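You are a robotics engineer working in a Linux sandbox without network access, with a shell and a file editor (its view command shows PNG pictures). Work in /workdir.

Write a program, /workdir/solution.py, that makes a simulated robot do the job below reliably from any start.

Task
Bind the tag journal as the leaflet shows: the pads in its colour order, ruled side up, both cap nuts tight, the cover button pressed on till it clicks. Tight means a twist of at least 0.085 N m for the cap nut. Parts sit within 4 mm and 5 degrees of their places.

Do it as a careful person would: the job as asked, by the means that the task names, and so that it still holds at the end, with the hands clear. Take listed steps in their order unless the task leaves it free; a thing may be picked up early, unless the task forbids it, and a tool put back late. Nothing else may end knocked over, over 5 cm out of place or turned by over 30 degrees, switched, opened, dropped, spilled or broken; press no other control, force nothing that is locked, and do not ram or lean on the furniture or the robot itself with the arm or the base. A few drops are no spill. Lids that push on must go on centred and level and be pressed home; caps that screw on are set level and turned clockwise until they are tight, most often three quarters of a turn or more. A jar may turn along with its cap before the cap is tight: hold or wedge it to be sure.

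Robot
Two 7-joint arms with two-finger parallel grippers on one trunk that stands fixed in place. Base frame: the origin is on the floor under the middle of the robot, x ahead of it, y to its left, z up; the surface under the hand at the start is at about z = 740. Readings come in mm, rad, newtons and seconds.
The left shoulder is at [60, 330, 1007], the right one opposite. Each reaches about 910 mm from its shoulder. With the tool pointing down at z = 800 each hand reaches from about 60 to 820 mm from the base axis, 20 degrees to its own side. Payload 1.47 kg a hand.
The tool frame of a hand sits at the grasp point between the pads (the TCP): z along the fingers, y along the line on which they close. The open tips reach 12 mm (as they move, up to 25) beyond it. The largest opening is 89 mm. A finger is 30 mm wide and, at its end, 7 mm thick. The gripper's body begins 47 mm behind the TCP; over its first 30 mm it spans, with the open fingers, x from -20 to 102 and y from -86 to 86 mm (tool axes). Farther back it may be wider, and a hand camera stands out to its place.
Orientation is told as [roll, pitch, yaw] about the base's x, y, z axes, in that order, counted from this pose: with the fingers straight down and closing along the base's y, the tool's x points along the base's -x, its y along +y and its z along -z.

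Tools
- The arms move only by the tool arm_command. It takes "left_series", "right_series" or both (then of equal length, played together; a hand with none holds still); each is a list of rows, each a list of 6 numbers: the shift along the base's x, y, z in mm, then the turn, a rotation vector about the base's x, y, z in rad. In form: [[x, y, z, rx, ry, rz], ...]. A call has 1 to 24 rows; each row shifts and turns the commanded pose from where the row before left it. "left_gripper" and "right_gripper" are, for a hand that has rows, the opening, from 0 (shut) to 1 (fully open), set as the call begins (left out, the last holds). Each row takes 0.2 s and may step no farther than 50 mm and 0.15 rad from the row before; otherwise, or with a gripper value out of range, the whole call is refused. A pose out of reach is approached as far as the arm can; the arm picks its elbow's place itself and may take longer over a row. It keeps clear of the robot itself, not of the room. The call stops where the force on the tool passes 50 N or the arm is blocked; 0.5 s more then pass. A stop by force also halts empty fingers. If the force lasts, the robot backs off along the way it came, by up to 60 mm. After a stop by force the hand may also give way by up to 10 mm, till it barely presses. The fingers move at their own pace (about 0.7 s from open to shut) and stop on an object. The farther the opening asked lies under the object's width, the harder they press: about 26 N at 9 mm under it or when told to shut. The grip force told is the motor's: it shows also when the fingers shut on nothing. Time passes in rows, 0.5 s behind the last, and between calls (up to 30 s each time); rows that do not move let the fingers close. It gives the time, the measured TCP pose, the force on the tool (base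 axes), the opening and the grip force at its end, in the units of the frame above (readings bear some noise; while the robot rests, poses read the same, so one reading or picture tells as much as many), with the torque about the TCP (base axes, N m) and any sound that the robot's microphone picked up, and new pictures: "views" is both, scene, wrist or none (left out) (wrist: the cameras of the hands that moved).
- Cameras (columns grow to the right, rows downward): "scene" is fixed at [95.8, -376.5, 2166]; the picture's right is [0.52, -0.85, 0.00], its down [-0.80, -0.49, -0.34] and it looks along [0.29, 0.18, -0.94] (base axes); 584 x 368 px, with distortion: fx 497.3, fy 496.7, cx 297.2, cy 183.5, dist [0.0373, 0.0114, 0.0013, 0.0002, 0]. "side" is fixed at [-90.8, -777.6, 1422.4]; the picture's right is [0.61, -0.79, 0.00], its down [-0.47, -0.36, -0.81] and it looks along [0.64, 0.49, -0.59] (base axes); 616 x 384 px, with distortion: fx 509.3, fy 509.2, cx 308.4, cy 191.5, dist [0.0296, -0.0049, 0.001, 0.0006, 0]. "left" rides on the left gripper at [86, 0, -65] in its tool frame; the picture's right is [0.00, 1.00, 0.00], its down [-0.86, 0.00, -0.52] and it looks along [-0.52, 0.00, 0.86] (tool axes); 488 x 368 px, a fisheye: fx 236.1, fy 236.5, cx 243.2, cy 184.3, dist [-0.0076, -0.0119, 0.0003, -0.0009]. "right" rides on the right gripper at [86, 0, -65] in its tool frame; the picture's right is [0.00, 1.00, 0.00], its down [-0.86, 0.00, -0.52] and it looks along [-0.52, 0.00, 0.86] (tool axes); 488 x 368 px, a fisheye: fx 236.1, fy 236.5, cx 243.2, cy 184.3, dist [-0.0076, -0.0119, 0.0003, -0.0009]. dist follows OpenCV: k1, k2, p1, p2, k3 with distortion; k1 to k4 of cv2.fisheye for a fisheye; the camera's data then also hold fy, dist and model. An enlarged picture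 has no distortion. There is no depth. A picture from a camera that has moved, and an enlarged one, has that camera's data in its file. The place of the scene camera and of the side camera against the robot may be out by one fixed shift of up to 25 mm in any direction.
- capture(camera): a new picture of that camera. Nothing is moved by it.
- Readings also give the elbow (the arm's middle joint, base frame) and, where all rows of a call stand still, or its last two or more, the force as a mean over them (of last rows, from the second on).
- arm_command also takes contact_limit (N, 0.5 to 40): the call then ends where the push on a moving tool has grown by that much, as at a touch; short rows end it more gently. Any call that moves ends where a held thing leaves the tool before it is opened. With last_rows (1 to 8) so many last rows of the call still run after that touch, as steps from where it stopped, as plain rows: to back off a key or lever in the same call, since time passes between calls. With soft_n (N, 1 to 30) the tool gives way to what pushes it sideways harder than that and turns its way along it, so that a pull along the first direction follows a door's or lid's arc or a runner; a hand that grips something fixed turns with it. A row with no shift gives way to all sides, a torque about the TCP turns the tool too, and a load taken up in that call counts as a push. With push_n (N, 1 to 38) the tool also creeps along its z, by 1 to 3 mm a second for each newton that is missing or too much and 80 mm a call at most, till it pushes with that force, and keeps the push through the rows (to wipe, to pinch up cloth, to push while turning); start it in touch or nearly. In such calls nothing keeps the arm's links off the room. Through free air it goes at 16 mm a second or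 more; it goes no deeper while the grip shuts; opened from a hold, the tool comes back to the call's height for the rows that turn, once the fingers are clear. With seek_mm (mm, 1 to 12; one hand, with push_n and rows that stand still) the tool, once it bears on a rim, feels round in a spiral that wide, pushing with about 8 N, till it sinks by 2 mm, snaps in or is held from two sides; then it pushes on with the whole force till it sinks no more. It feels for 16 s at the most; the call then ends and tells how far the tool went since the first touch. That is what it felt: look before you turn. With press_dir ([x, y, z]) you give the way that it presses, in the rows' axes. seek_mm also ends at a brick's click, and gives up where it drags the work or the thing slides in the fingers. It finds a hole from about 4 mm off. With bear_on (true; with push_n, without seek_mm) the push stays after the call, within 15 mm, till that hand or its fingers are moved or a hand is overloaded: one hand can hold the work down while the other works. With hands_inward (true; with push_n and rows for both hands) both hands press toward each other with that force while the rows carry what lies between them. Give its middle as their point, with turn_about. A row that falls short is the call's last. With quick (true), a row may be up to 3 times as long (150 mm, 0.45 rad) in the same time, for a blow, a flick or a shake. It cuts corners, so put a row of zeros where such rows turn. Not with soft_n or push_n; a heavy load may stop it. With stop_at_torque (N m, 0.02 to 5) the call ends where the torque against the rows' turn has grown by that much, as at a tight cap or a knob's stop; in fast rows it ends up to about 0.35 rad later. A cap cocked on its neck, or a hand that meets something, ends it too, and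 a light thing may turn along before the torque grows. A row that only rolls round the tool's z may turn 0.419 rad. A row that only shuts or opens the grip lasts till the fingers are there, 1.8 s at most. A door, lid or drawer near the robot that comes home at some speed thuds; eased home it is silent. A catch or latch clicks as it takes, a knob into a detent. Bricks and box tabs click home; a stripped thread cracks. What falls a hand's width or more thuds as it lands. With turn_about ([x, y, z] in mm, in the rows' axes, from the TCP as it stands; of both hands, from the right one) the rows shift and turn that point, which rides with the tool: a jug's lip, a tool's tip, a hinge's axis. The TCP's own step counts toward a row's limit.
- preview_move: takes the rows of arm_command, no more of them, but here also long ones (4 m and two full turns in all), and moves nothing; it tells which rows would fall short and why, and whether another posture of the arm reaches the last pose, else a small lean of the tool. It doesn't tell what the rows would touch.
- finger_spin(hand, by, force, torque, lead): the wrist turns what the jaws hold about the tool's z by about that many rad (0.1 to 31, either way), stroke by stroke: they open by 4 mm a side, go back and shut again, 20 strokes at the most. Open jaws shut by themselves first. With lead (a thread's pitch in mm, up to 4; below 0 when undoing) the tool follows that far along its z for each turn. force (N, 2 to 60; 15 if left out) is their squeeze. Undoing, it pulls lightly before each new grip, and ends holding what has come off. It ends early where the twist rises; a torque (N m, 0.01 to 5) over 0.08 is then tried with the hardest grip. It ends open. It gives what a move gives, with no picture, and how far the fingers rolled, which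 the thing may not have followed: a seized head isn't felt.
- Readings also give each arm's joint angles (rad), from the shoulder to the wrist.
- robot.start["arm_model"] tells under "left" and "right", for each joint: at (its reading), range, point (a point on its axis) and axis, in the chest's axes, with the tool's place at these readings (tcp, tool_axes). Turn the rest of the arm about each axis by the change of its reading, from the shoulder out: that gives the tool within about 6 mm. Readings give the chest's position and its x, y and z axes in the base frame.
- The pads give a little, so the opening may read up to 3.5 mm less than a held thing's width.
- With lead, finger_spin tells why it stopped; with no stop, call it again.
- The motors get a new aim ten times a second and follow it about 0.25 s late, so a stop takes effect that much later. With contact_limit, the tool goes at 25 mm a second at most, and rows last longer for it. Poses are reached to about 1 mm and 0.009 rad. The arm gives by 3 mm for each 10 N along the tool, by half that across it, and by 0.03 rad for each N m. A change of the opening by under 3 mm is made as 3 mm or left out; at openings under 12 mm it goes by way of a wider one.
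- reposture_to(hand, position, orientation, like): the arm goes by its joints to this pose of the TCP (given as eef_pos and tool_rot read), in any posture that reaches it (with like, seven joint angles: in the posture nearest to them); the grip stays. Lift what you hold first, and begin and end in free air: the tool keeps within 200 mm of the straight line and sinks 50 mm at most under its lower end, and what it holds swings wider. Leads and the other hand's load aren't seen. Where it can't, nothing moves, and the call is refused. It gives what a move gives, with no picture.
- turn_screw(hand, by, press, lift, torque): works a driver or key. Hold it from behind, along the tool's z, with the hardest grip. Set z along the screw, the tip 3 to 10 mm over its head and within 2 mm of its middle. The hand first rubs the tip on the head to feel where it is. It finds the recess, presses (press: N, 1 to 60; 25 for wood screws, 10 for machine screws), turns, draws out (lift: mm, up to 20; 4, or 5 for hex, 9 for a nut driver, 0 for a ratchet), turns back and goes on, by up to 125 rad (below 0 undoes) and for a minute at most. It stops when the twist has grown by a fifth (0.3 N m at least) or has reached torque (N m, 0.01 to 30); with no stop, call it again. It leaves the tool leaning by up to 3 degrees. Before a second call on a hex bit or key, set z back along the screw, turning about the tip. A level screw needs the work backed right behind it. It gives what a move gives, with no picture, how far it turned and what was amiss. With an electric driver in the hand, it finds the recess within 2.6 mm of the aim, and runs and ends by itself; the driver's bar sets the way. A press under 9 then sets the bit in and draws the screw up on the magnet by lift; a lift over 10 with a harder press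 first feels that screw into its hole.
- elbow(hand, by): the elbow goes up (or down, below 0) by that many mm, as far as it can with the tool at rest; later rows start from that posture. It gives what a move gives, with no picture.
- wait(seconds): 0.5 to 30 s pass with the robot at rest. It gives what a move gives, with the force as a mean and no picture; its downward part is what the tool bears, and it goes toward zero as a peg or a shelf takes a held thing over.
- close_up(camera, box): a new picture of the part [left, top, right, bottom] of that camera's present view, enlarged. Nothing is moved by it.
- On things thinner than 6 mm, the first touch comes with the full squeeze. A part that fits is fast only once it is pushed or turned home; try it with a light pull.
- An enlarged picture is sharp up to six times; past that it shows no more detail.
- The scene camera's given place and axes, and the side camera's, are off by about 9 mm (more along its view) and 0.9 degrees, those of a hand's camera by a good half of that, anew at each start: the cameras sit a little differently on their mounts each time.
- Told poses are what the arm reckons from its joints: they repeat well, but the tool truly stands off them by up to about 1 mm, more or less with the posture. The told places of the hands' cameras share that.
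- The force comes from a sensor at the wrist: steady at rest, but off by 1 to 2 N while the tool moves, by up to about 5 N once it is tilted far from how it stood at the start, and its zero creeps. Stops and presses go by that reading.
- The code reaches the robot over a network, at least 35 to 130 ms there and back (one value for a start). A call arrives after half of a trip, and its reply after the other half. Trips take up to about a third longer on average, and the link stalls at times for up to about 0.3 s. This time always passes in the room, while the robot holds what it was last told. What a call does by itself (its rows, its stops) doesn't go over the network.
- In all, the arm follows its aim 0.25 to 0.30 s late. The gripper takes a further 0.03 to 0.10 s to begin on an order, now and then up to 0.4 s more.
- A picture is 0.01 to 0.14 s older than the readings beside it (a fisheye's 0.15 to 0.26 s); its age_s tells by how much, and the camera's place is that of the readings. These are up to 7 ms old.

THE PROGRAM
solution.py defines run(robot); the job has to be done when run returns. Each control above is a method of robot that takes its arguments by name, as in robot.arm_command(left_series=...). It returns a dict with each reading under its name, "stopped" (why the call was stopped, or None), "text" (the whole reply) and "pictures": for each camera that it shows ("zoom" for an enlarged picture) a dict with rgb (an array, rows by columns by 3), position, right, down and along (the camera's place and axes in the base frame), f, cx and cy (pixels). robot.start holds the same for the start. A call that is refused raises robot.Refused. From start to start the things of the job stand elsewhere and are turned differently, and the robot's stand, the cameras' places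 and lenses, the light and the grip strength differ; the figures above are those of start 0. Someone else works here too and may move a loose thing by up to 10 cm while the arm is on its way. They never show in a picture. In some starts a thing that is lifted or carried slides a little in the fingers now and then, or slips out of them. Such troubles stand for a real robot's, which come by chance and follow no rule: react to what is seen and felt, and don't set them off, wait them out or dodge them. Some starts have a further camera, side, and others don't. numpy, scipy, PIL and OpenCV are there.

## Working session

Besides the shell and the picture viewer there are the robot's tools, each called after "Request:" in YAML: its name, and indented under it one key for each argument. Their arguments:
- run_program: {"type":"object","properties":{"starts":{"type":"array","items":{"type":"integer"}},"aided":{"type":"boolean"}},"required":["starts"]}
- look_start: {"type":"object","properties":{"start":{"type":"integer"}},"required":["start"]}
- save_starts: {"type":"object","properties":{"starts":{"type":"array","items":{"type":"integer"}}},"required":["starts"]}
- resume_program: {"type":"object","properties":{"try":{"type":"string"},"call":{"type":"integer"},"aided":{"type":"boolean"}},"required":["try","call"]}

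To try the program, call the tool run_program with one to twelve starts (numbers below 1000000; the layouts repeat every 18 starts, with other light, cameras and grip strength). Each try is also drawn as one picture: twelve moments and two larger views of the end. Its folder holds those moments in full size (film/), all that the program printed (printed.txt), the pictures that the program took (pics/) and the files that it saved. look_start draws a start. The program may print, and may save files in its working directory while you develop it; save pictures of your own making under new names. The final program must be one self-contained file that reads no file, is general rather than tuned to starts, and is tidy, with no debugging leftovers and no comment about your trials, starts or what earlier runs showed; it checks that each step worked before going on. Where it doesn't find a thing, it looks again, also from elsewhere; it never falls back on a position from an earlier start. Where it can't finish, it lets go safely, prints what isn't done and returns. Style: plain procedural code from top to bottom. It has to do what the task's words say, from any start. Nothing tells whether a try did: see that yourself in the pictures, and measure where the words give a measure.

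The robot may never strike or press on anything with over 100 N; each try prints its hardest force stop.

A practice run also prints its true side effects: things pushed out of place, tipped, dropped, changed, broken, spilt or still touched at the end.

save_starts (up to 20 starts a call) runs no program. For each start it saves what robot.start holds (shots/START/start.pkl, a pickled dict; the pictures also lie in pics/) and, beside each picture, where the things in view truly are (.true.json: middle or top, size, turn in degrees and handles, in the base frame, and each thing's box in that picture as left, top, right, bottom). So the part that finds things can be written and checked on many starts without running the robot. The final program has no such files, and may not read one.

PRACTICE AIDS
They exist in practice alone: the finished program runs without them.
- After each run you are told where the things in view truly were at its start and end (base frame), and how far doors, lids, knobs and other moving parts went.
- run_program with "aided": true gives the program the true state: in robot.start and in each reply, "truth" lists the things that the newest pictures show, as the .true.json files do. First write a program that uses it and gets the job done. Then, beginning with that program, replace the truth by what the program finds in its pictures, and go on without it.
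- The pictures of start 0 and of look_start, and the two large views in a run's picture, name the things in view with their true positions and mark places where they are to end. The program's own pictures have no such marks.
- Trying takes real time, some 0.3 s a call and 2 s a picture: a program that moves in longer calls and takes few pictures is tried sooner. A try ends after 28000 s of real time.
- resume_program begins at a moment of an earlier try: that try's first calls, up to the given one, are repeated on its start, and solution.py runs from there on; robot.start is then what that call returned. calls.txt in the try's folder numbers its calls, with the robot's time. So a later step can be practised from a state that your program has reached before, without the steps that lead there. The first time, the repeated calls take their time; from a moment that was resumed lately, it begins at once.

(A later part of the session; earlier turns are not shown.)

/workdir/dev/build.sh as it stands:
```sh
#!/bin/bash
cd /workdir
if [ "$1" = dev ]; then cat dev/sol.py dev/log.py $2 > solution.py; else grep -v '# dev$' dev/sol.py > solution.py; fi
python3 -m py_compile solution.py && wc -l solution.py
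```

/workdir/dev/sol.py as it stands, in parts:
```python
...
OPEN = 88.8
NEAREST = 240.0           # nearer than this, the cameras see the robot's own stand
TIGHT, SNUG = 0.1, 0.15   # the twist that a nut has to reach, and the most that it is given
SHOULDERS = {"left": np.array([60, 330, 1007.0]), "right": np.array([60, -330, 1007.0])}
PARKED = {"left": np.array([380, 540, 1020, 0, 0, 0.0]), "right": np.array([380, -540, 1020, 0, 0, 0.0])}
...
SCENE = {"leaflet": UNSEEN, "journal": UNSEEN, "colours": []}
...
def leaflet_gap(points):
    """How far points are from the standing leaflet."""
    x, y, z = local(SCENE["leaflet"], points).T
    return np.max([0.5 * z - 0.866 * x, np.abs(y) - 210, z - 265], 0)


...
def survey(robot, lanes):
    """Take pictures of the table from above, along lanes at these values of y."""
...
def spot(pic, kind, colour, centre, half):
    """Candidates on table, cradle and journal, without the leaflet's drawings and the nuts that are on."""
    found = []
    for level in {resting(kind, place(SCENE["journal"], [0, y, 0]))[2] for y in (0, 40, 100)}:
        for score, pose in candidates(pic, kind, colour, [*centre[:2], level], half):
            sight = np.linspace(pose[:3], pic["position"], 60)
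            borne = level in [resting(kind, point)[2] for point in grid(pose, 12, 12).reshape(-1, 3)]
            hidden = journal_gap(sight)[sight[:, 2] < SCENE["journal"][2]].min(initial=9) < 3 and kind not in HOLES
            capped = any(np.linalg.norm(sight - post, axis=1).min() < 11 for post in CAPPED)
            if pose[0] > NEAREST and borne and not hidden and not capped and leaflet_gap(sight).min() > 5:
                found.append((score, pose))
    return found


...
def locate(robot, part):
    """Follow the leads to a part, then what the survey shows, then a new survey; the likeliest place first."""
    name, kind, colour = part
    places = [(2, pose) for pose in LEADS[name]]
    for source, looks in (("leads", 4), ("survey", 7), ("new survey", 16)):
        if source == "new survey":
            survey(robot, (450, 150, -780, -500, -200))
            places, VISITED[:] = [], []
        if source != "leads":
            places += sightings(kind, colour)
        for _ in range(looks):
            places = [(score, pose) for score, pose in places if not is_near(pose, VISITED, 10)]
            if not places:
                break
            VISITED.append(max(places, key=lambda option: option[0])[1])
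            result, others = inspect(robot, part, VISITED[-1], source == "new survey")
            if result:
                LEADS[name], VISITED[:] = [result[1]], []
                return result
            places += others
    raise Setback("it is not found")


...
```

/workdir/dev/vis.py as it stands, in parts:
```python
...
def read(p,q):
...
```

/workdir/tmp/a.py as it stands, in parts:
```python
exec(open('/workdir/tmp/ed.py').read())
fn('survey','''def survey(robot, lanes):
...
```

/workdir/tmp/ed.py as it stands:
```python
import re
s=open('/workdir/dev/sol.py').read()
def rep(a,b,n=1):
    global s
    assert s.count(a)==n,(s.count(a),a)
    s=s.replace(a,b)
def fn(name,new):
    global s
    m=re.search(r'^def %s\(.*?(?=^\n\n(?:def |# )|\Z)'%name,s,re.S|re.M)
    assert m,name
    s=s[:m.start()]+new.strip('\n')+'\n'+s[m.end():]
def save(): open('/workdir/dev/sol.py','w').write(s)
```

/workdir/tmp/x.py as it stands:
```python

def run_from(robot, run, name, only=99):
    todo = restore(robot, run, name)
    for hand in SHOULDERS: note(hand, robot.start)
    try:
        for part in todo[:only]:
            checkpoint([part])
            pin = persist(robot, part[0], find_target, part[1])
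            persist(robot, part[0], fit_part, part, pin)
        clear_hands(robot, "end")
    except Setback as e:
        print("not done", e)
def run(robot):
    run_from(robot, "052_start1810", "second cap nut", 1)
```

View /workdir/tmp/m.png

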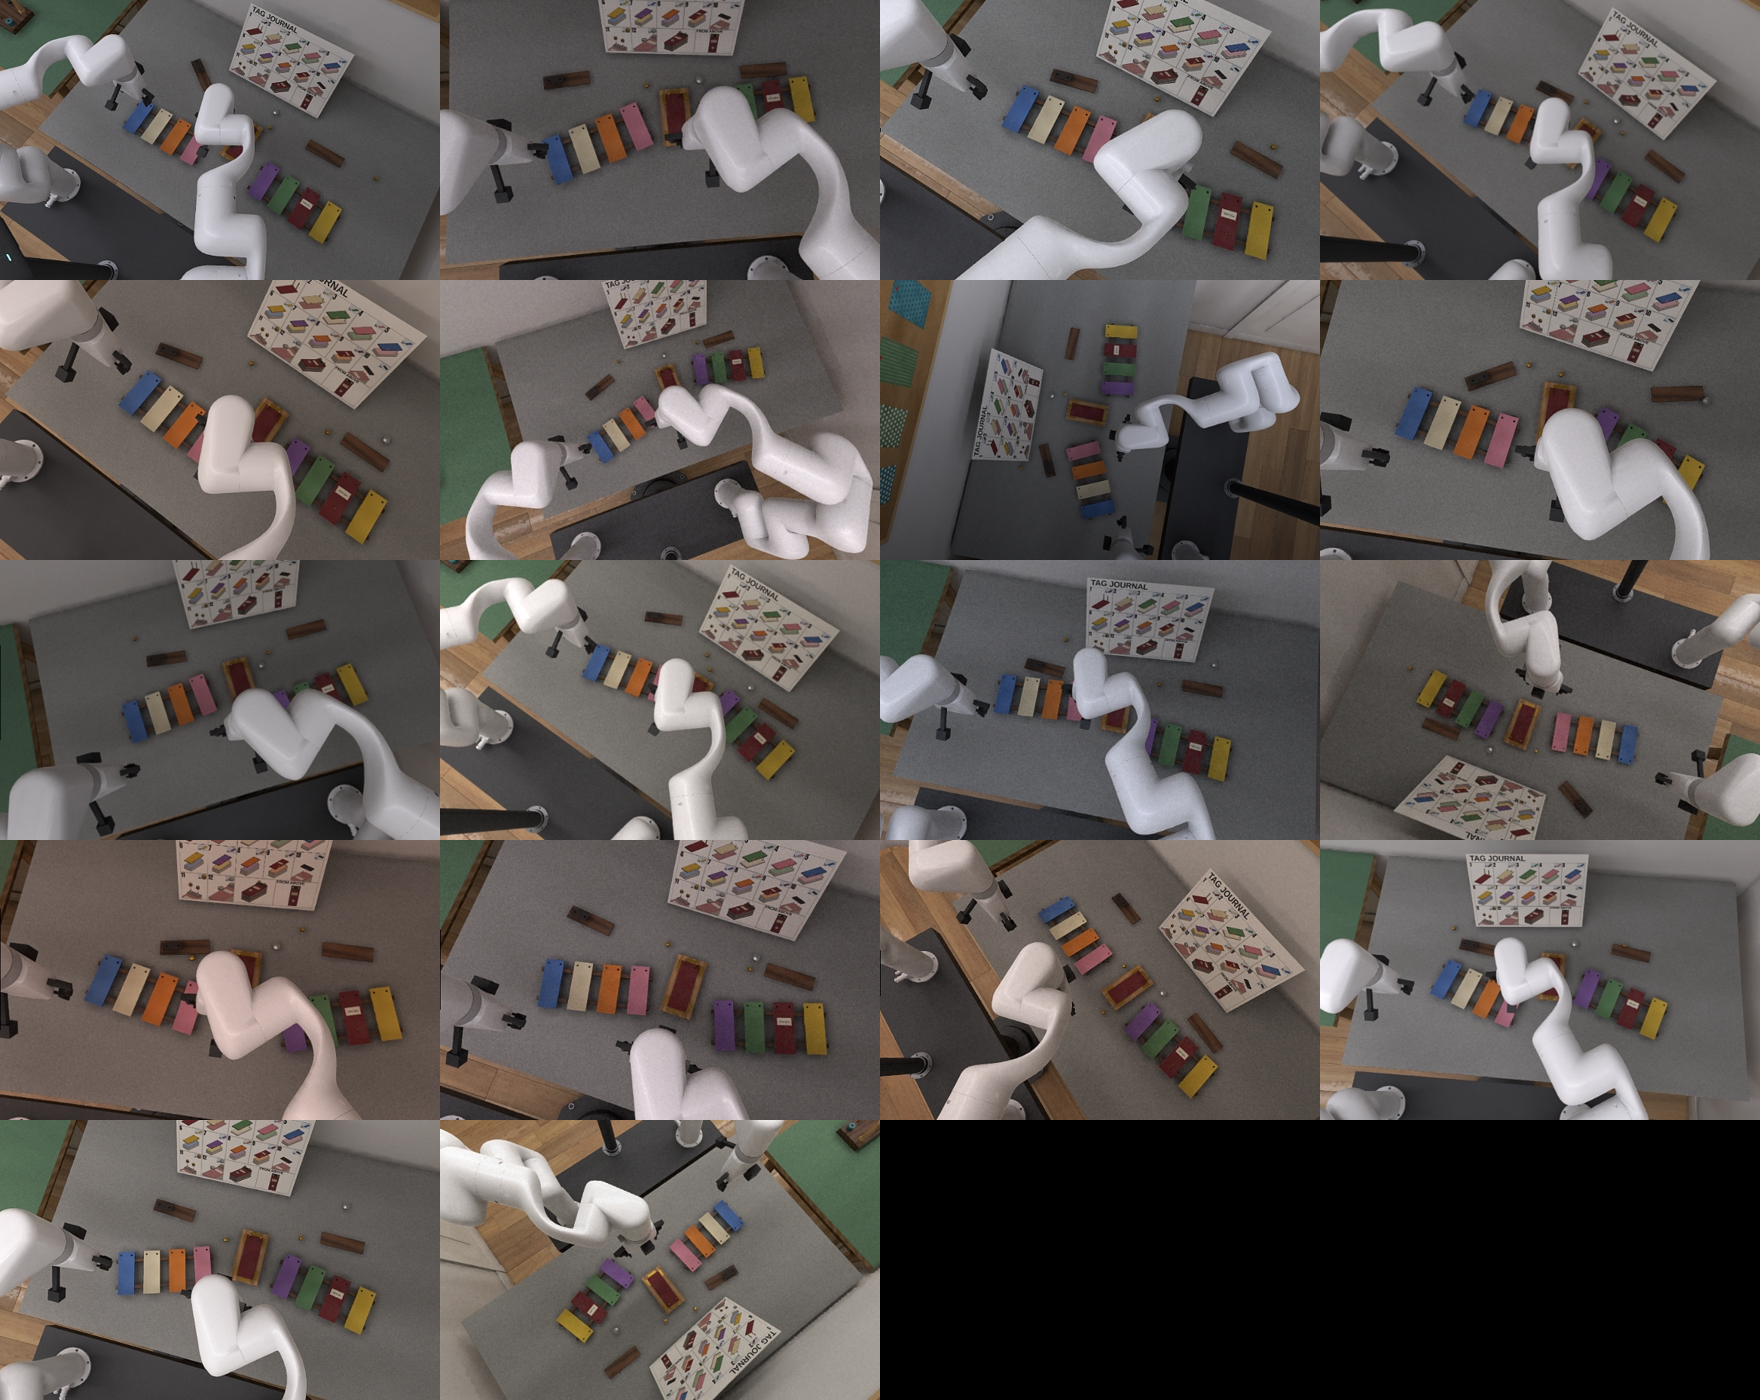

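```bash
cd /workdir && cp dev/sol.py dev/sol_v8.py && python3 - <<'E'
exec(open('/workdir/tmp/ed.py').read())
rep('''NEAREST = 240.0           # nearer than this, the cameras see the robot's own stand
''','''NEAREST = 240.0           # nearer than this, the cameras see the robot's own stand
FARTHEST = 670.0          # farther than this to either side of the journal, the table ends
''')
rep('''            if pose[0] > NEAREST and borne and not hidden and not capped and leaflet_gap(sight).min() > 5:
''','''            on_table = pose[0] > NEAREST and abs(pose[1] - SCENE["journal"][1]) < FARTHEST
            if on_table and borne and not hidden and not capped and leaflet_gap(sight).min() > 5:
''')
rep('''            survey(robot, (450, 150, -780, -500, -200))
''','''            survey(robot, SCENE["journal"][1] + np.array([600, 310, -570, -290, 0]))
''')
save()
E
ls runs | tail -20; for r in runs/053* runs/054* runs/055*; do echo $r; grep -n "tip over\|inspect\|SETBACK" $r/log.txt | head -12 | cut -c1-220; done; cat dev/mk.sh dev/at.sh; cat dev/x_drop3.py
```

```text
050_start2032
050_start2033
050_start3004
050_start3013
050_start3015
050_start3016
050_start3017
050_start3020
051_start3015
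052_start1806
052_start1807
052_start1808
052_start1809
052_start1810
052_start1811
052_start1812
052_start1814
053_start1808
054_start1809
055_start1810
runs/053_start1808
10:807 inspect strip [737.33 180.51 756.  ] []
14:815 inspect strip [ 428.85 -446.59  756.  ] [array([ 412.28, -454.59,  756.  ,    0.1 ,    0.33])]
16:817 inspect strip [ 420.28 -359.16  756.  ] []
18:820 inspect strip [ 409.99 -271.73  756.  ] []
20:824 inspect strip [559.45  88.94 756.  ] [array([609.74, 115.23, 756.  ,   0.37,   0.43]), array([529.17,  14.09, 756.  ,  -0.05,   0.27]), array([512.02,  79.23, 756.  ,   0.16,   0.2 ])]
24:834 inspect strip [552.6 179.8 756. ] [array([611.45, 122.09, 756.  ,   0.1 ,   0.35])]
26:837 inspect strip [545.74 265.51 756.  ] [array([506.88, 271.23, 756.  ,  -0.05,   0.24]), array([606.31, 152.94, 756.  ,   0.1 ,   0.08])]
47:900 inspect strip [615.68 117.18 756.  ] [array([612.82, 117.75, 756.  ,   0.16,   0.59])]
50:903 tip over 1.09 left [586.11 109.37 780.58  -1.27   0.     0.  ] [0.95 0.3 ]
58:924 inspect strip [ 802.07 -849.8   756.  ] [array([ 807.79, -861.23,  756.  ,    1.52,    0.28]), array([ 879.79, -857.8 ,  756.  ,   -1.47,    0.24]), array([ 742.65, -854.37,  756.  ,    1.2 ,    0.21])]
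60:928 inspect strip [ 602.16 -846.89  756.  ] []
65:937 inspect strip [953.5  635.11 756.  ] []
runs/054_start1809
5:1460 inspect button [ 725.38 -361.44  748.  ] []
7:1463 inspect button [ 575.59 -503.05  748.  ] []
9:1465 inspect button [ 572.24 -475.74  748.  ] [array([ 521.82, -546.6 ,  748.  ,    0.  ,    0.09])]
11:1471 inspect button [554.29  87.07 748.  ] []
13:1473 inspect button [548.48 126.28 748.  ] []
16:1480 inspect button [ 610.16 -547.05  748.  ] []
18:1483 inspect button [ 550.51 -443.31  748.  ] [array([ 511.08, -581.74,  748.  ,    0.  ,   -0.05])]
39:1540 inspect button [ 589.13 -186.91  815.  ] [array([ 584.28, -188.63,  815.  ,    0.  ,    0.46]), array([ 615.71, -311.2 ,  748.  ,    0.  ,    0.16])]
41:1540 tip over inf left [ 612.27 -188.27  780.58   -1.56    0.      0.  ] [-1.   -0.01]
45:1547 inspect button [530.07 557.27 748.  ] []
47:1550 inspect button [629.31 557.56 748.  ] []
51:1558 inspect button [ 614.28 -306.34  748.  ] [array([ 618.85, -304.91,  748.  ,    0.  ,    0.34]), array([ 588.99, -223.2 ,  815.  ,    0.  ,    0.23]), array([ 563.85, -330.05,  748.  ,    0.  ,    0.17])]
runs/055_start1810
10:1210 inspect second cap nut [ 681.54 -290.32  748.  ] [array([ 649.54, -156.32,  759.  ,    0.  ,    0.05]), array([ 617.54, -190.32,  759.  ,    0.  ,    0.05])]
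15:1221 inspect second cap nut [792.47  92.96 748.  ] []
19:1230 inspect second cap nut [ 503.47 -107.04  759.  ] [array([ 503.47, -112.04,  815.  ,    0.  ,    0.42]), array([ 482.47, -137.04,  759.  ,    0.  ,    0.23])]
23:1236 inspect second cap nut [ 638.47 -107.04  759.  ] [array([ 642.47, -111.04,  815.  ,    0.  ,    0.3 ]), array([ 649.47, -185.04,  759.  ,    0.  ,    0.18]), array([ 552.47, -113.04,  815.  ,    0.  ,    0.14])]
27:1242 inspect second cap nut [ 576.54 -128.2   815.  ] [array([ 607.54, -116.2 ,  815.  ,    0.  ,    0.26]), array([ 513.54, -113.2 ,  748.  ,    0.  ,    0.14])]
29:1244 inspect second cap nut [ 634.34 -189.52  759.  ] [array([ 641.34, -189.52,  815.  ,    0.  ,    0.31]), array([ 551.34, -187.52,  815.  ,    0.  ,    0.24]), array([ 649.34, -135.52,  748.  ,    0.  ,    0.21])]
33:1249 inspect second cap nut [ 637.54 -150.32  815.  ] []
56:1317 inspect second cap nut [841.56 497.24 748.  ] [array([841.56, 497.24, 748.  ,   0.  ,   0.93])]
79:1357 inspect second cap nut [420.  80. 748.] [array([420.  ,  80.  , 748.  ,   0.  ,   0.84])]
101:1394 inspect second cap nut [400. -40. 748.] [array([397.  , -38.  , 748.  ,   0.  ,   0.78])]
#!/bin/bash
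# usage: dev/mk.sh RUN "part name" [count]  -> solution.py that resumes at that part
cd /workdir; cat dev/x_resume.py > tmp/x.py
printf 'def run(robot):\n    run_from(robot, "%s", "%s", %s)\n' "$1" "$2" "${3:-99}" >> tmp/x.py
dev/build.sh dev tmp/x.py
#!/bin/bash
# usage: dev/at.sh RUN "part name" -> call number at that checkpoint
t=$(grep "PART $2" /workdir/runs/$1/log.txt | head -1 | cut -d' ' -f1)
awk -v t=$t '$2>t-1.2 && $2<t+1.2' /workdir/runs/$1/calls.txt

_go, DROPPED, LASTHELD = go, {}, [None]
RNG = np.random.default_rng()
def go(robot, hand, *goals, **kw):
    if hand in HELD and len(goals) > 4 and HELD[hand] is not LASTHELD[0]:
        LASTHELD[0] = HELD[hand]
        kind = HELD[hand][0]
        key = (SCENE["journal"][2], len(CAPPED))
        if DROPPED.get(key, 0) < (1 if kind in ("pad",) else 2) and RNG.random() < 0.85:
            DROPPED[key] = DROPPED.get(key, 0) + 1
            far = 135 if kind in ("pad", "cover") else 250
            good = [k for k, g in enumerate(goals) if 15 < np.linalg.norm(g[:2] - AIM[hand][:2]) < far]
            if good:
                k = RNG.choice(good)
                f = RNG.random()
                _go(robot, hand, *goals[:k], goals[k] * f + goals[max(k - 1, 0)] * (1 - f), still=0)
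                log("DROP", kind, told(hand))
                _go(robot, hand, raised(AIM[hand], 0.1), width=NOW[hand + "_width"] + 6, still=2)
                NOW[hand + "_width"] = 0
                raise Setback("forced drop")
    return _go(robot, hand, *goals, **kw)
```

```bash
cd /workdir && dev/build.sh && grep -n "log(\|keep(\|checkpoint(\|# dev\|open(" solution.py; awk 'length>120' solution.py | wc -l; python3 -m pyflakes solution.py 2>&1 | head
```

```text
1258 solution.py
341:    level = np.log(sample(pic, points) + 2)
427:        tint = np.log(inner / np.median(profile[:, 0], 0))
512:        light = np.log(sample(pic, points).mean(-1) + 2)
533:        level = np.log(sample(pic, place(face, middles + shift + swatch)) + 2)
538:            paper = np.log(sample(pic, place(face, middles + shift + 0.4 * swatch + [16, 20, 0])) + 2)
580:        right, between, left = (np.log(sample(pic, place(pose, grid([end, y, 0], 3, 1))) + 2) for y in (-18, 0, 18))
678:    level = cv2.GaussianBlur(np.log(sample(pic, points) + 2), (0, 0), 1)
692:    light = cv2.GaussianBlur(np.log(sample(pics[0], points)[..., 1] + 2), (0, 0), 1)
715:    face = np.log(sample(pic, place(pose, grid([0, 0, 0], 20, 0.25))).mean(-1) + 2)
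723:    light = cv2.GaussianBlur(np.log(sample(pic, points).mean(-1) + 2), (0, 0), 1.5)
766:    gx, gy = np.gradient(cv2.GaussianBlur(np.log(sample(pic, grid(rough, 12, 0.5)).mean(-1) + 2), (0, 0), 1))
0
python3.13: No module named pyflakes
```

Request:
run_program:
  starts: [4000,4001,4002,4003,4004,4005,4006,4007,4008,4009,4010,4011]

```text
start 4000: the program ran to its end; ended at 1781 s after 1340 calls; force stops 0; side effects: none; picture: runs/056_start4000/film.png
truly, at the start (base frame, mm): paper pad middle [434.0, 86.0, 757.0], turned -91.0 degrees; paper pad middle [531.0, -419.0, 757.0], turned -89.0 degrees; paper pad middle [438.0, -90.0, 757.0], turned -89.0 degrees; paper pad middle [434.0, 174.0, 757.0], turned -91.0 degrees; paper pad middle [533.0, -595.0, 757.0], turned -89.0 degrees; paper pad middle [532.0, -331.0, 757.0], turned -88.0 degrees; paper pad middle [434.0, -2.0, 757.0], turned -91.0 degrees; cover board middle [531.0, -507.0, 758.0], turned -89.0 degrees; binding strip middle [598.0, 190.0, 756.0], turned -75.0 degrees; cap nut middle [726.0, -51.0, 747.0], turned -33.0 degrees; cap nut middle [681.0, -376.0, 747.0], turned 147.0 degrees; cover button middle [768.0, -533.0, 746.0], turned -59.0 degrees; back board middle [565.0, -200.0, 783.0], turned -90.0 degrees; paper rest middle [528.0, -463.0, 747.0], turned -89.0 degrees; paper rest middle [432.0, 42.0, 747.0], turned -90.0 degrees; fittings board middle [697.0, -500.0, 743.0], turned -90.0 degrees
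truly, at the end (base frame, mm): paper pad middle [572.0, -194.0, 762.0], turned -82.0 degrees; paper pad middle [572.0, -193.0, 768.0], turned -82.0 degrees; paper pad middle [572.0, -193.0, 774.0], turned -82.0 degrees; paper pad middle [572.0, -194.0, 780.0], turned -81.0 degrees; paper pad middle [572.0, -194.0, 786.0], turned -81.0 degrees; paper pad middle [572.0, -194.0, 792.0], turned -81.0 degrees; paper pad middle [572.0, -193.0, 798.0], turned -83.0 degrees; cover board middle [572.0, -194.0, 805.0], turned -81.0 degrees; binding strip middle [614.0, -174.0, 808.0], turned -78.0 degrees; cap nut middle [726.0, -51.0, 747.0], turned -33.0 degrees; cap nut middle [681.0, -376.0, 747.0], turned 147.0 degrees; cover button middle [768.0, -533.0, 746.0], turned -59.0 degrees; paper rest middle [528.0, -463.0, 747.0], turned -89.0 degrees; fittings board middle [697.0, -500.0, 743.0], turned -90.0 degrees
pad 4: its holes do not go over the posts
pad 4: stopped in row 6 (right hand): the held thing left the tool
pad 7: its holes do not go over the posts
pad 7: its holes do not go over the posts
strip: the fingers did not close on it
strip: the fingers did not close on it
strip: stopped in row 3 (right hand): the held thing left the tool
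strip: the fingers did not close on it
strip: stopped in row 8 (right hand): the held thing left the tool
strip: the fingers did not close on it
strip: its holes do not go over the posts
strip: the fingers did not close on it
strip: the fingers did not close on it
strip: its holes do not go over the posts
strip: its holes do not go over the posts
strip: stopped in row 5 (right hand): the held thing left the tool
Not done: strip, first cap nut, second cap nut, button

start 4001: the program ran to its end; ended at 1012 s after 421 calls; force stops 0; side effects: none; picture: runs/056_start4001/film.png
truly, at the start (base frame, mm): paper pad middle [470.0, 62.0, 757.0], turned -74.0 degrees; paper pad middle [612.0, -496.0, 757.0], turned -102.0 degrees; paper pad middle [525.0, -106.0, 757.0], turned -72.0 degrees; paper pad middle [445.0, 146.0, 757.0], turned -74.0 degrees; paper pad middle [574.0, -668.0, 757.0], turned -102.0 degrees; paper pad middle [633.0, -411.0, 757.0], turned -101.0 degrees; paper pad middle [496.0, -23.0, 757.0], turned -74.0 degrees; cover board middle [593.0, -582.0, 758.0], turned -102.0 degrees; binding strip middle [699.0, 100.0, 756.0], turned -68.0 degrees; cap nut middle [803.0, -51.0, 747.0], turned -53.0 degrees; cap nut middle [765.0, -445.0, 747.0], turned -149.0 degrees; cover button middle [760.0, -272.0, 746.0], turned 49.0 degrees; paper rest middle [481.0, 19.0, 747.0], turned -73.0 degrees; back board middle [615.0, -250.0, 783.0], turned -90.0 degrees
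truly, at the end (base frame, mm): paper pad middle [615.0, -249.0, 759.0], turned -90.0 degrees; paper pad middle [616.0, -249.0, 765.0], turned -91.0 degrees; paper pad middle [616.0, -249.0, 771.0], turned -91.0 degrees; paper pad middle [616.0, -250.0, 777.0], turned -91.0 degrees; paper pad middle [616.0, -250.0, 783.0], turned -91.0 degrees; paper pad middle [617.0, -250.0, 789.0], turned -91.0 degrees; paper pad middle [616.0, -250.0, 795.0], turned -91.0 degrees; cover board middle [616.0, -249.0, 802.0], turned -91.0 degrees; binding strip middle [678.0, -250.0, 804.0], turned -88.0 degrees; cap nut middle [677.0, -268.0, 814.0], turned -159.0 degrees; cap nut middle [678.0, -232.0, 814.0], turned -72.0 degrees; cover button middle [581.0, -249.0, 808.0], turned 48.0 degrees; paper rest middle [599.0, -538.0, 747.0], turned -102.0 degrees
The journal is bound.

start 4002: the program ran to its end; ended at 1069 s after 429 calls; force stops 0; side effects: none; picture: runs/056_start4002/film.png
truly, at the start (base frame, mm): paper pad middle [518.0, 132.0, 757.0], turned -66.0 degrees; paper pad middle [510.0, -423.0, 757.0], turned -82.0 degrees; paper pad middle [596.0, -26.0, 757.0], turned -64.0 degrees; paper pad middle [480.0, 212.0, 757.0], turned -66.0 degrees; paper pad middle [534.0, -597.0, 757.0], turned -82.0 degrees; paper pad middle [500.0, -335.0, 757.0], turned -81.0 degrees; paper pad middle [555.0, 53.0, 757.0], turned -66.0 degrees; cover board middle [522.0, -510.0, 758.0], turned -82.0 degrees; binding strip middle [734.0, 80.0, 756.0], turned -64.0 degrees; cap nut middle [859.0, 103.0, 747.0], turned -27.0 degrees; cap nut middle [733.0, -262.0, 747.0], turned 43.0 degrees; cover button middle [792.0, -244.0, 746.0], turned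 -138.0 degrees; back board middle [615.0, -200.0, 783.0], turned -90.0 degrees; paper rest middle [535.0, 92.0, 747.0], turned -65.0 degrees; paper rest middle [513.0, -467.0, 747.0], turned -82.0 degrees
truly, at the end (base frame, mm): paper pad middle [616.0, -199.0, 759.0], turned -90.0 degrees; paper pad middle [616.0, -199.0, 765.0], turned -90.0 degrees; paper pad middle [616.0, -199.0, 771.0], turned -90.0 degrees; paper pad middle [616.0, -198.0, 777.0], turned -90.0 degrees; paper pad middle [616.0, -199.0, 783.0], turned -90.0 degrees; paper pad middle [617.0, -199.0, 789.0], turned -90.0 degrees; paper pad middle [617.0, -198.0, 795.0], turned -90.0 degrees; cover board middle [615.0, -199.0, 802.0], turned -90.0 degrees; binding strip middle [678.0, -199.0, 804.0], turned -90.0 degrees; cap nut middle [678.0, -217.0, 814.0], turned -149.0 degrees; cap nut middle [678.0, -181.0, 814.0], turned 28.0 degrees; cover button middle [580.0, -199.0, 808.0], turned -52.0 degrees; paper rest middle [513.0, -467.0, 747.0], turned -82.0 degrees
pad 4: stopped in row 8 (right hand): the held thing left the tool
button: stopped in row 16 (right hand): the held thing left the tool
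The journal is bound.

start 4003: the program ran to its end; ended at 926 s after 380 calls; force stops 0; side effects: none; picture: runs/056_start4003/film.png
truly, at the start (base frame, mm): paper pad middle [493.0, 117.0, 757.0], turned -101.0 degrees; paper pad middle [492.0, -409.0, 757.0], turned -112.0 degrees; paper pad middle [467.0, -58.0, 757.0], turned -98.0 degrees; paper pad middle [507.0, 203.0, 757.0], turned -101.0 degrees; paper pad middle [425.0, -572.0, 757.0], turned -112.0 degrees; paper pad middle [528.0, -329.0, 757.0], turned -111.0 degrees; paper pad middle [478.0, 30.0, 757.0], turned -101.0 degrees; cover board middle [458.0, -491.0, 758.0], turned -112.0 degrees; binding strip middle [635.0, 40.0, 756.0], turned -61.0 degrees; cap nut middle [687.0, -197.0, 747.0], turned -116.0 degrees; cap nut middle [702.0, -99.0, 747.0], turned -156.0 degrees; cover button middle [668.0, -622.0, 750.0], turned -80.0 degrees; back board middle [565.0, -200.0, 783.0], turned -90.0 degrees; paper rest middle [484.0, 74.0, 747.0], turned -100.0 degrees; fittings board middle [652.0, 9.0, 747.0], turned -61.0 degrees; paper rest middle [472.0, -449.0, 747.0], turned -112.0 degrees
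truly, at the end (base frame, mm): paper pad middle [565.0, -199.0, 759.0], turned -90.0 degrees; paper pad middle [566.0, -199.0, 765.0], turned -90.0 degrees; paper pad middle [566.0, -199.0, 771.0], turned -90.0 degrees; paper pad middle [566.0, -199.0, 777.0], turned -90.0 degrees; paper pad middle [566.0, -199.0, 783.0], turned -90.0 degrees; paper pad middle [566.0, -199.0, 789.0], turned -90.0 degrees; paper pad middle [566.0, -199.0, 795.0], turned -91.0 degrees; cover board middle [565.0, -199.0, 802.0], turned -91.0 degrees; binding strip middle [627.0, -199.0, 804.0], turned -91.0 degrees; cap nut middle [627.0, -218.0, 814.0], turned -140.0 degrees; cap nut middle [628.0, -182.0, 814.0], turned 172.0 degrees; cover button middle [530.0, -198.0, 808.0], turned -150.0 degrees; paper rest middle [472.0, -449.0, 747.0], turned -112.0 degrees; fittings board middle [679.0, -536.0, 743.0], turned -80.0 degrees
The journal is bound.

start 4004: the program ran to its end; ended at 1072 s after 465 calls; force stops 0; side effects: none; picture: runs/056_start4004/film.png
truly, at the start (base frame, mm): paper pad middle [539.0, 222.0, 757.0], turned -86.0 degrees; paper pad middle [427.0, -313.0, 757.0], turned -84.0 degrees; paper pad middle [559.0, 47.0, 757.0], turned -84.0 degrees; paper pad middle [531.0, 310.0, 757.0], turned -86.0 degrees; paper pad middle [446.0, -488.0, 757.0], turned -84.0 degrees; paper pad middle [419.0, -226.0, 757.0], turned -83.0 degrees; paper pad middle [547.0, 134.0, 757.0], turned -86.0 degrees; cover board middle [436.0, -401.0, 758.0], turned -84.0 degrees; binding strip middle [737.0, 181.0, 756.0], turned -97.0 degrees; cap nut middle [841.0, 245.0, 747.0], turned 147.0 degrees; cap nut middle [649.0, -233.0, 747.0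], turned 18.0 degrees; cover button middle [610.0, -195.0, 746.0], turned 167.0 degrees; back board middle [565.0, -100.0, 783.0], turned -90.0 degrees; paper rest middle [428.0, -357.0, 747.0], turned -84.0 degrees; paper rest middle [541.0, 178.0, 747.0], turned -85.0 degrees; fittings board middle [697.0, -400.0, 743.0], turned -90.0 degrees
truly, at the end (base frame, mm): paper pad middle [566.0, -99.0, 759.0], turned -91.0 degrees; paper pad middle [567.0, -99.0, 765.0], turned -91.0 degrees; paper pad middle [566.0, -99.0, 771.0], turned -91.0 degrees; paper pad middle [566.0, -99.0, 777.0], turned -91.0 degrees; paper pad middle [566.0, -98.0, 783.0], turned -91.0 degrees; paper pad middle [567.0, -99.0, 789.0], turned -91.0 degrees; paper pad middle [566.0, -99.0, 795.0], turned -91.0 degrees; cover board middle [566.0, -98.0, 802.0], turned -91.0 degrees; binding strip middle [628.0, -99.0, 804.0], turned -89.0 degrees; cap nut middle [627.0, -118.0, 814.0], turned 121.0 degrees; cap nut middle [628.0, -82.0, 814.0], turned -7.0 degrees; cover button middle [531.0, -98.0, 808.0], turned -135.0 degrees; paper rest middle [428.0, -357.0, 747.0], turned -84.0 degrees; fittings board middle [697.0, -400.0, 743.0], turned -90.0 degrees
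strip: the fingers did not close on it
The journal is bound.

start 4005: the program ran to its end; ended at 1002 s after 413 calls; force stops 0; side effects: none; picture: runs/056_start4005/film.png
truly, at the start (base frame, mm): paper pad middle [491.0, 92.0, 757.0], turned -77.0 degrees; paper pad middle [573.0, -402.0, 757.0], turned -101.0 degrees; paper pad middle [540.0, -77.0, 757.0], turned -74.0 degrees; paper pad middle [469.0, 177.0, 757.0], turned -77.0 degrees; paper pad middle [539.0, -575.0, 757.0], turned -101.0 degrees; paper pad middle [592.0, -316.0, 757.0], turned -100.0 degrees; paper pad middle [514.0, 7.0, 757.0], turned -77.0 degrees; cover board middle [556.0, -488.0, 758.0], turned -101.0 degrees; binding strip middle [762.0, 108.0, 756.0], turned -63.0 degrees; cap nut middle [698.0, -198.0, 747.0], turned -135.0 degrees; cap nut middle [742.0, -156.0, 747.0], turned 163.0 degrees; cover button middle [726.0, -365.0, 746.0], turned 39.0 degrees; back board middle [565.0, -200.0, 783.0], turned -90.0 degrees; paper rest middle [501.0, 49.0, 747.0], turned -75.0 degrees; paper rest middle [561.0, -444.0, 747.0], turned -101.0 degrees
truly, at the end (base frame, mm): paper pad middle [567.0, -199.0, 759.0], turned -90.0 degrees; paper pad middle [566.0, -199.0, 765.0], turned -90.0 degrees; paper pad middle [566.0, -199.0, 771.0], turned -90.0 degrees; paper pad middle [566.0, -199.0, 777.0], turned -90.0 degrees; paper pad middle [566.0, -198.0, 783.0], turned -90.0 degrees; paper pad middle [567.0, -199.0, 789.0], turned -90.0 degrees; paper pad middle [566.0, -199.0, 795.0], turned -90.0 degrees; cover board middle [565.0, -199.0, 802.0], turned -90.0 degrees; binding strip middle [627.0, -199.0, 804.0], turned -90.0 degrees;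 cap nut middle [628.0, -217.0, 814.0], turned 175.0 degrees; cap nut middle [628.0, -181.0, 814.0], turned 113.0 degrees; cover button middle [530.0, -198.0, 808.0], turned 84.0 degrees; paper rest middle [561.0, -444.0, 747.0], turned -101.0 degrees; fittings board middle [697.0, -500.0, 743.0], turned -90.0 degrees
The journal is bound.

start 4006: the program ran to its end; ended at 1176 s after 498 calls; force stops 0; side effects: none; picture: runs/056_start4006/film.png
truly, at the start (base frame, mm): paper pad middle [541.0, 174.0, 757.0], turned -87.0 degrees; paper pad middle [463.0, -358.0, 757.0], turned -95.0 degrees; paper pad middle [558.0, -1.0, 757.0], turned -85.0 degrees; paper pad middle [534.0, 262.0, 757.0], turned -87.0 degrees; paper pad middle [449.0, -534.0, 757.0], turned -95.0 degrees; paper pad middle [472.0, -271.0, 757.0], turned -93.0 degrees; paper pad middle [548.0, 87.0, 757.0], turned -87.0 degrees; cover board middle [455.0, -446.0, 758.0], turned -95.0 degrees; binding strip middle [669.0, 184.0, 756.0], turned -95.0 degrees; cap nut middle [794.0, 95.0, 747.0], turned -79.0 degrees; cap nut middle [681.0, -290.0, 747.0], turned -100.0 degrees; cover button middle [802.0, -484.0, 746.0], turned -20.0 degrees; back board middle [565.0, -150.0, 783.0], turned -90.0 degrees; paper rest middle [543.0, 130.0, 747.0], turned -86.0 degrees; paper rest middle [456.0, -402.0, 747.0], turned -95.0 degrees; fittings board middle [666.0, 149.0, 747.0], turned -95.0 degrees
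truly, at the end (base frame, mm): paper pad middle [566.0, -149.0, 759.0], turned -90.0 degrees; paper pad middle [567.0, -149.0, 765.0], turned -90.0 degrees; paper pad middle [566.0, -150.0, 771.0], turned -90.0 degrees; paper pad middle [566.0, -149.0, 777.0], turned -91.0 degrees; paper pad middle [567.0, -149.0, 783.0], turned -91.0 degrees; paper pad middle [567.0, -150.0, 789.0], turned -91.0 degrees; paper pad middle [566.0, -150.0, 795.0], turned -91.0 degrees; cover board middle [565.0, -150.0, 802.0], turned -91.0 degrees; binding strip middle [628.0, -150.0, 804.0], turned -90.0 degrees; cap nut middle [627.0, -168.0, 814.0], turned -68.0 degrees; cap nut middle [628.0, -132.0, 814.0], turned -112.0 degrees; cover button middle [530.0, -149.0, 808.0], turned 60.0 degrees; paper rest middle [456.0, -402.0, 747.0], turned -95.0 degrees; fittings board middle [697.0, -450.0, 743.0], turned -90.0 degrees
pad 5: stopped in row 5 (right hand): the held thing left the tool
pad 6: stopped in row 5 (right hand): the held thing left the tool
second cap nut: the fingers did not close on it
The journal is bound.

start 4007: the program ran to its end; ended at 977 s after 407 calls; force stops 0; side effects: none; picture: runs/056_start4007/film.png
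truly, at the start (base frame, mm): paper pad middle [508.0, 129.0, 757.0], turned -82.0 degrees; paper pad middle [583.0, -418.0, 757.0], turned -97.0 degrees; paper pad middle [541.0, -43.0, 757.0], turned -79.0 degrees; paper pad middle [493.0, 216.0, 757.0], turned -82.0 degrees; paper pad middle [562.0, -593.0, 757.0], turned -97.0 degrees; paper pad middle [595.0, -331.0, 757.0], turned -96.0 degrees; paper pad middle [522.0, 43.0, 757.0], turned -82.0 degrees; cover board middle [572.0, -506.0, 758.0], turned -97.0 degrees; binding strip middle [777.0, 126.0, 756.0], turned -118.0 degrees; cap nut middle [648.0, -112.0, 747.0], turned -140.0 degrees; cap nut middle [515.0, -714.0, 747.0], turned 20.0 degrees; cover button middle [707.0, -287.0, 746.0], turned -30.0 degrees; back board middle [565.0, -200.0, 783.0], turned -90.0 degrees; paper rest middle [514.0, 86.0, 747.0], turned -80.0 degrees; paper rest middle [574.0, -461.0, 747.0], turned -97.0 degrees
truly, at the end (base frame, mm): paper pad middle [566.0, -198.0, 759.0], turned -90.0 degrees; paper pad middle [567.0, -198.0, 765.0], turned -90.0 degrees; paper pad middle [566.0, -198.0, 771.0], turned -90.0 degrees; paper pad middle [567.0, -198.0, 777.0], turned -90.0 degrees; paper pad middle [566.0, -198.0, 783.0], turned -90.0 degrees; paper pad middle [566.0, -198.0, 789.0], turned -90.0 degrees; paper pad middle [566.0, -199.0, 795.0], turned -90.0 degrees; cover board middle [566.0, -199.0, 802.0], turned -90.0 degrees; binding strip middle [628.0, -200.0, 804.0], turned -88.0 degrees; cap nut middle [628.0, -217.0, 814.0], turned 171.0 degrees; cap nut middle [628.0, -181.0, 814.0], turned 44.0 degrees; cover button middle [531.0, -199.0, 808.0], turned 0.0 degrees; paper rest middle [574.0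, -461.0, 747.0], turned -97.0 degrees; fittings board middle [697.0, -500.0, 743.0], turned -90.0 degrees
The journal is bound.

start 4008: the program ran to its end; ended at 1025 s after 426 calls; force stops 0; side effects: none; picture: runs/056_start4008/film.png
truly, at the start (base frame, mm): paper pad middle [496.0, 114.0, 757.0], turned -102.0 degrees; paper pad middle [478.0, -438.0, 757.0], turned -75.0 degrees; paper pad middle [467.0, -60.0, 757.0], turned -100.0 degrees; paper pad middle [512.0, 200.0, 757.0], turned -102.0 degrees; paper pad middle [525.0, -608.0, 757.0], turned -75.0 degrees; paper pad middle [457.0, -353.0, 757.0], turned -74.0 degrees; paper pad middle [479.0, 27.0, 757.0], turned -102.0 degrees; cover board middle [501.0, -523.0, 758.0], turned -75.0 degrees; binding strip middle [641.0, 20.0, 756.0], turned -81.0 degrees; cap nut middle [615.0, -42.0, 747.0], turned 95.0 degrees; cap nut middle [750.0, -361.0, 747.0], turned -62.0 degrees; cover button middle [686.0, -288.0, 746.0], turned -71.0 degrees; back board middle [565.0, -200.0, 783.0], turned -90.0 degrees; paper rest middle [486.0, 71.0, 747.0], turned -101.0 degrees; fittings board middle [647.0, -15.0, 747.0], turned -81.0 degrees; paper rest middle [487.0, -481.0, 747.0], turned -75.0 degrees
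truly, at the end (base frame, mm): paper pad middle [566.0, -200.0, 759.0], turned -90.0 degrees; paper pad middle [567.0, -200.0, 765.0], turned -90.0 degrees; paper pad middle [566.0, -200.0, 771.0], turned -90.0 degrees; paper pad middle [567.0, -199.0, 777.0], turned -90.0 degrees; paper pad middle [567.0, -200.0, 783.0], turned -90.0 degrees; paper pad middle [567.0, -199.0, 789.0], turned -90.0 degrees; paper pad middle [567.0, -199.0, 795.0], turned -90.0 degrees; cover board middle [566.0, -199.0, 802.0], turned -90.0 degrees; binding strip middle [628.0, -199.0, 804.0], turned -90.0 degrees; cap nut middle [628.0, -182.0, 814.0], turned -62.0 degrees; cap nut middle [628.0, -218.0, 814.0], turned -40.0 degrees; cover button middle [531.0, -199.0, 808.0], turned -73.0 degrees; paper rest middle [487.0, -481.0, 747.0], turned -75.0 degrees; fittings board middle [697.0, -500.0, 743.0], turned -90.0 degrees
first cap nut: the fingers did not close on it
The journal is bound.

start 4009: the program ran to its end; ended at 1178 s after 524 calls; force stops 0; side effects: none; picture: runs/056_start4009/film.png
truly, at the start (base frame, mm): paper pad middle [565.0, 147.0, 757.0], turned -78.0 degrees; paper pad middle [613.0, -384.0, 757.0], turned -73.0 degrees; paper pad middle [609.0, -24.0, 757.0], turned -76.0 degrees; paper pad middle [545.0, 232.0, 757.0], turned -78.0 degrees; paper pad middle [665.0, -552.0, 757.0], turned -73.0 degrees; paper pad middle [589.0, -299.0, 757.0], turned -72.0 degrees; paper pad middle [585.0, 61.0, 757.0], turned -78.0 degrees; cover board middle [639.0, -468.0, 758.0], turned -73.0 degrees; binding strip middle [779.0, 231.0, 756.0], turned -97.0 degrees; cap nut middle [777.0, -63.0, 747.0], turned -32.0 degrees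; cap nut middle [782.0, -329.0, 747.0], turned 155.0 degrees; cover button middle [823.0, -337.0, 746.0], turned 164.0 degrees; paper rest middle [574.0, 103.0, 747.0], turned -77.0 degrees; back board middle [665.0, -150.0, 783.0], turned -90.0 degrees
truly, at the end (base frame, mm): paper pad middle [666.0, -150.0, 759.0], turned -90.0 degrees; paper pad middle [666.0, -150.0, 765.0], turned -90.0 degrees; paper pad middle [666.0, -150.0, 771.0], turned -90.0 degrees; paper pad middle [667.0, -150.0, 777.0], turned -90.0 degrees; paper pad middle [667.0, -150.0, 783.0], turned -90.0 degrees; paper pad middle [666.0, -151.0, 789.0], turned -90.0 degrees; paper pad middle [666.0, -150.0, 795.0], turned -91.0 degrees; cover board middle [666.0, -150.0, 802.0], turned -91.0 degrees; binding strip middle [728.0, -150.0, 804.0], turned -88.0 degrees; cap nut middle [728.0, -132.0, 814.0], turned -144.0 degrees; cap nut middle [728.0, -168.0, 814.0], turned -155.0 degrees; cover button middle [631.0, -150.0, 808.0], turned -133.0 degrees; paper rest middle [623.0, -427.0, 747.0], turned -73.0 degrees
pad 2: stopped in row 11 (right hand): the held thing left the tool
pad 3: stopped in row 5 (right hand): the held thing left the tool
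pad 4: the fingers did not close on it
pad 5: stopped in row 5 (right hand): the held thing left the tool
cover: stopped in row 14 (right hand): the held thing left the tool
The journal is bound.

start 4010: the program ran to its end; ended at 1159 s after 501 calls; force stops 0; side effects: none; picture: runs/056_start4010/film.png
truly, at the start (base frame, mm): paper pad middle [618.0, 144.0, 757.0], turned -91.0 degrees; paper pad middle [647.0, -423.0, 757.0], turned -80.0 degrees; paper pad middle [621.0, -32.0, 757.0], turned -89.0 degrees; paper pad middle [619.0, 232.0, 757.0], turned -91.0 degrees; paper pad middle [676.0, -596.0, 757.0], turned -80.0 degrees; paper pad middle [634.0, -335.0, 757.0], turned -79.0 degrees; paper pad middle [618.0, 56.0, 757.0], turned -91.0 degrees; cover board middle [661.0, -509.0, 758.0], turned -80.0 degrees; binding strip middle [862.0, 112.0, 756.0], turned -90.0 degrees; cap nut middle [706.0, -123.0, 747.0], turned 155.0 degrees; cap nut middle [534.0, -225.0, 747.0], turned 41.0 degrees; cover button middle [764.0, -297.0, 746.0], turned 168.0 degrees; back board middle [665.0, -200.0, 783.0], turned -90.0 degrees; paper rest middle [617.0, 100.0, 747.0], turned -90.0 degrees; paper rest middle [651.0, -467.0, 747.0], turned -80.0 degrees
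truly, at the end (base frame, mm): paper pad middle [666.0, -200.0, 759.0], turned -90.0 degrees; paper pad middle [666.0, -200.0, 765.0], turned -90.0 degrees; paper pad middle [667.0, -200.0, 771.0], turned -91.0 degrees; paper pad middle [666.0, -200.0, 777.0], turned -90.0 degrees; paper pad middle [667.0, -200.0, 783.0], turned -90.0 degrees; paper pad middle [667.0, -200.0, 789.0], turned -90.0 degrees; paper pad middle [667.0, -200.0, 795.0], turned -90.0 degrees; cover board middle [666.0, -199.0, 802.0], turned -90.0 degrees; binding strip middle [728.0, -200.0, 804.0], turned -91.0 degrees; cap nut middle [728.0, -182.0, 814.0], turned 55.0 degrees; cap nut middle [727.0, -218.0, 814.0], turned 7.0 degrees; cover button middle [631.0, -199.0, 808.0], turned -163.0 degrees; paper rest middle [651.0, -467.0, 747.0], turned -80.0 degrees
pad 1: stopped in row 5 (left hand): the held thing left the tool
pad 2: stopped in row 4 (right hand): the held thing left the tool
pad 5: stopped in row 2 (right hand): the held thing left the tool
first cap nut: the fingers did not close on it
The journal is bound.

start 4011: the program ran to its end; ended at 1008 s after 434 calls; force stops 0; side effects: none; picture: runs/056_start4011/film.png
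truly, at the start (base frame, mm): paper pad middle [488.0, 114.0, 757.0], turned -110.0 degrees; paper pad middle [497.0, -419.0, 757.0], turned -110.0 degrees; paper pad middle [434.0, -54.0, 757.0], turned -108.0 degrees; paper pad middle [517.0, 197.0, 757.0], turned -110.0 degrees; paper pad middle [438.0, -585.0, 757.0], turned -110.0 degrees; paper pad middle [528.0, -337.0, 757.0], turned -108.0 degrees; paper pad middle [460.0, 31.0, 757.0], turned -110.0 degrees; cover board middle [467.0, -502.0, 758.0], turned -110.0 degrees; binding strip middle [663.0, 128.0, 756.0], turned -98.0 degrees; cap nut middle [728.0, 202.0, 747.0], turned 46.0 degrees; cap nut middle [712.0, -470.0, 753.0], turned -63.0 degrees; cover button middle [707.0, -279.0, 746.0], turned 63.0 degrees; back board middle [565.0, -200.0, 783.0], turned -90.0 degrees; paper rest middle [473.0, 73.0, 747.0], turned -109.0 degrees; paper rest middle [479.0, -460.0, 747.0], turned -110.0 degrees; fittings board middle [658.0, 94.0, 747.0], turned -98.0 degrees
truly, at the end (base frame, mm): paper pad middle [566.0, -199.0, 759.0], turned -90.0 degrees; paper pad middle [566.0, -199.0, 765.0], turned -91.0 degrees; paper pad middle [567.0, -199.0, 771.0], turned -91.0 degrees; paper pad middle [566.0, -199.0, 777.0], turned -91.0 degrees; paper pad middle [567.0, -199.0, 783.0], turned -91.0 degrees; paper pad middle [566.0, -199.0, 789.0], turned -91.0 degrees; paper pad middle [566.0, -200.0, 795.0], turned -91.0 degrees; cover board middle [565.0, -199.0, 802.0], turned -91.0 degrees; binding strip middle [628.0, -200.0, 804.0], turned -91.0 degrees; cap nut middle [628.0, -181.0, 814.0], turned -39.0 degrees; cap nut middle [628.0, -217.0, 814.0], turned -71.0 degrees; cover button middle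 [530.0, -198.0, 808.0], turned 94.0 degrees; paper rest middle [479.0, -460.0, 747.0], turned -110.0 degrees; fittings board middle [688.0, -500.0, 743.0], turned -99.0 degrees
first cap nut: the fingers did not close on it
The journal is bound.
```

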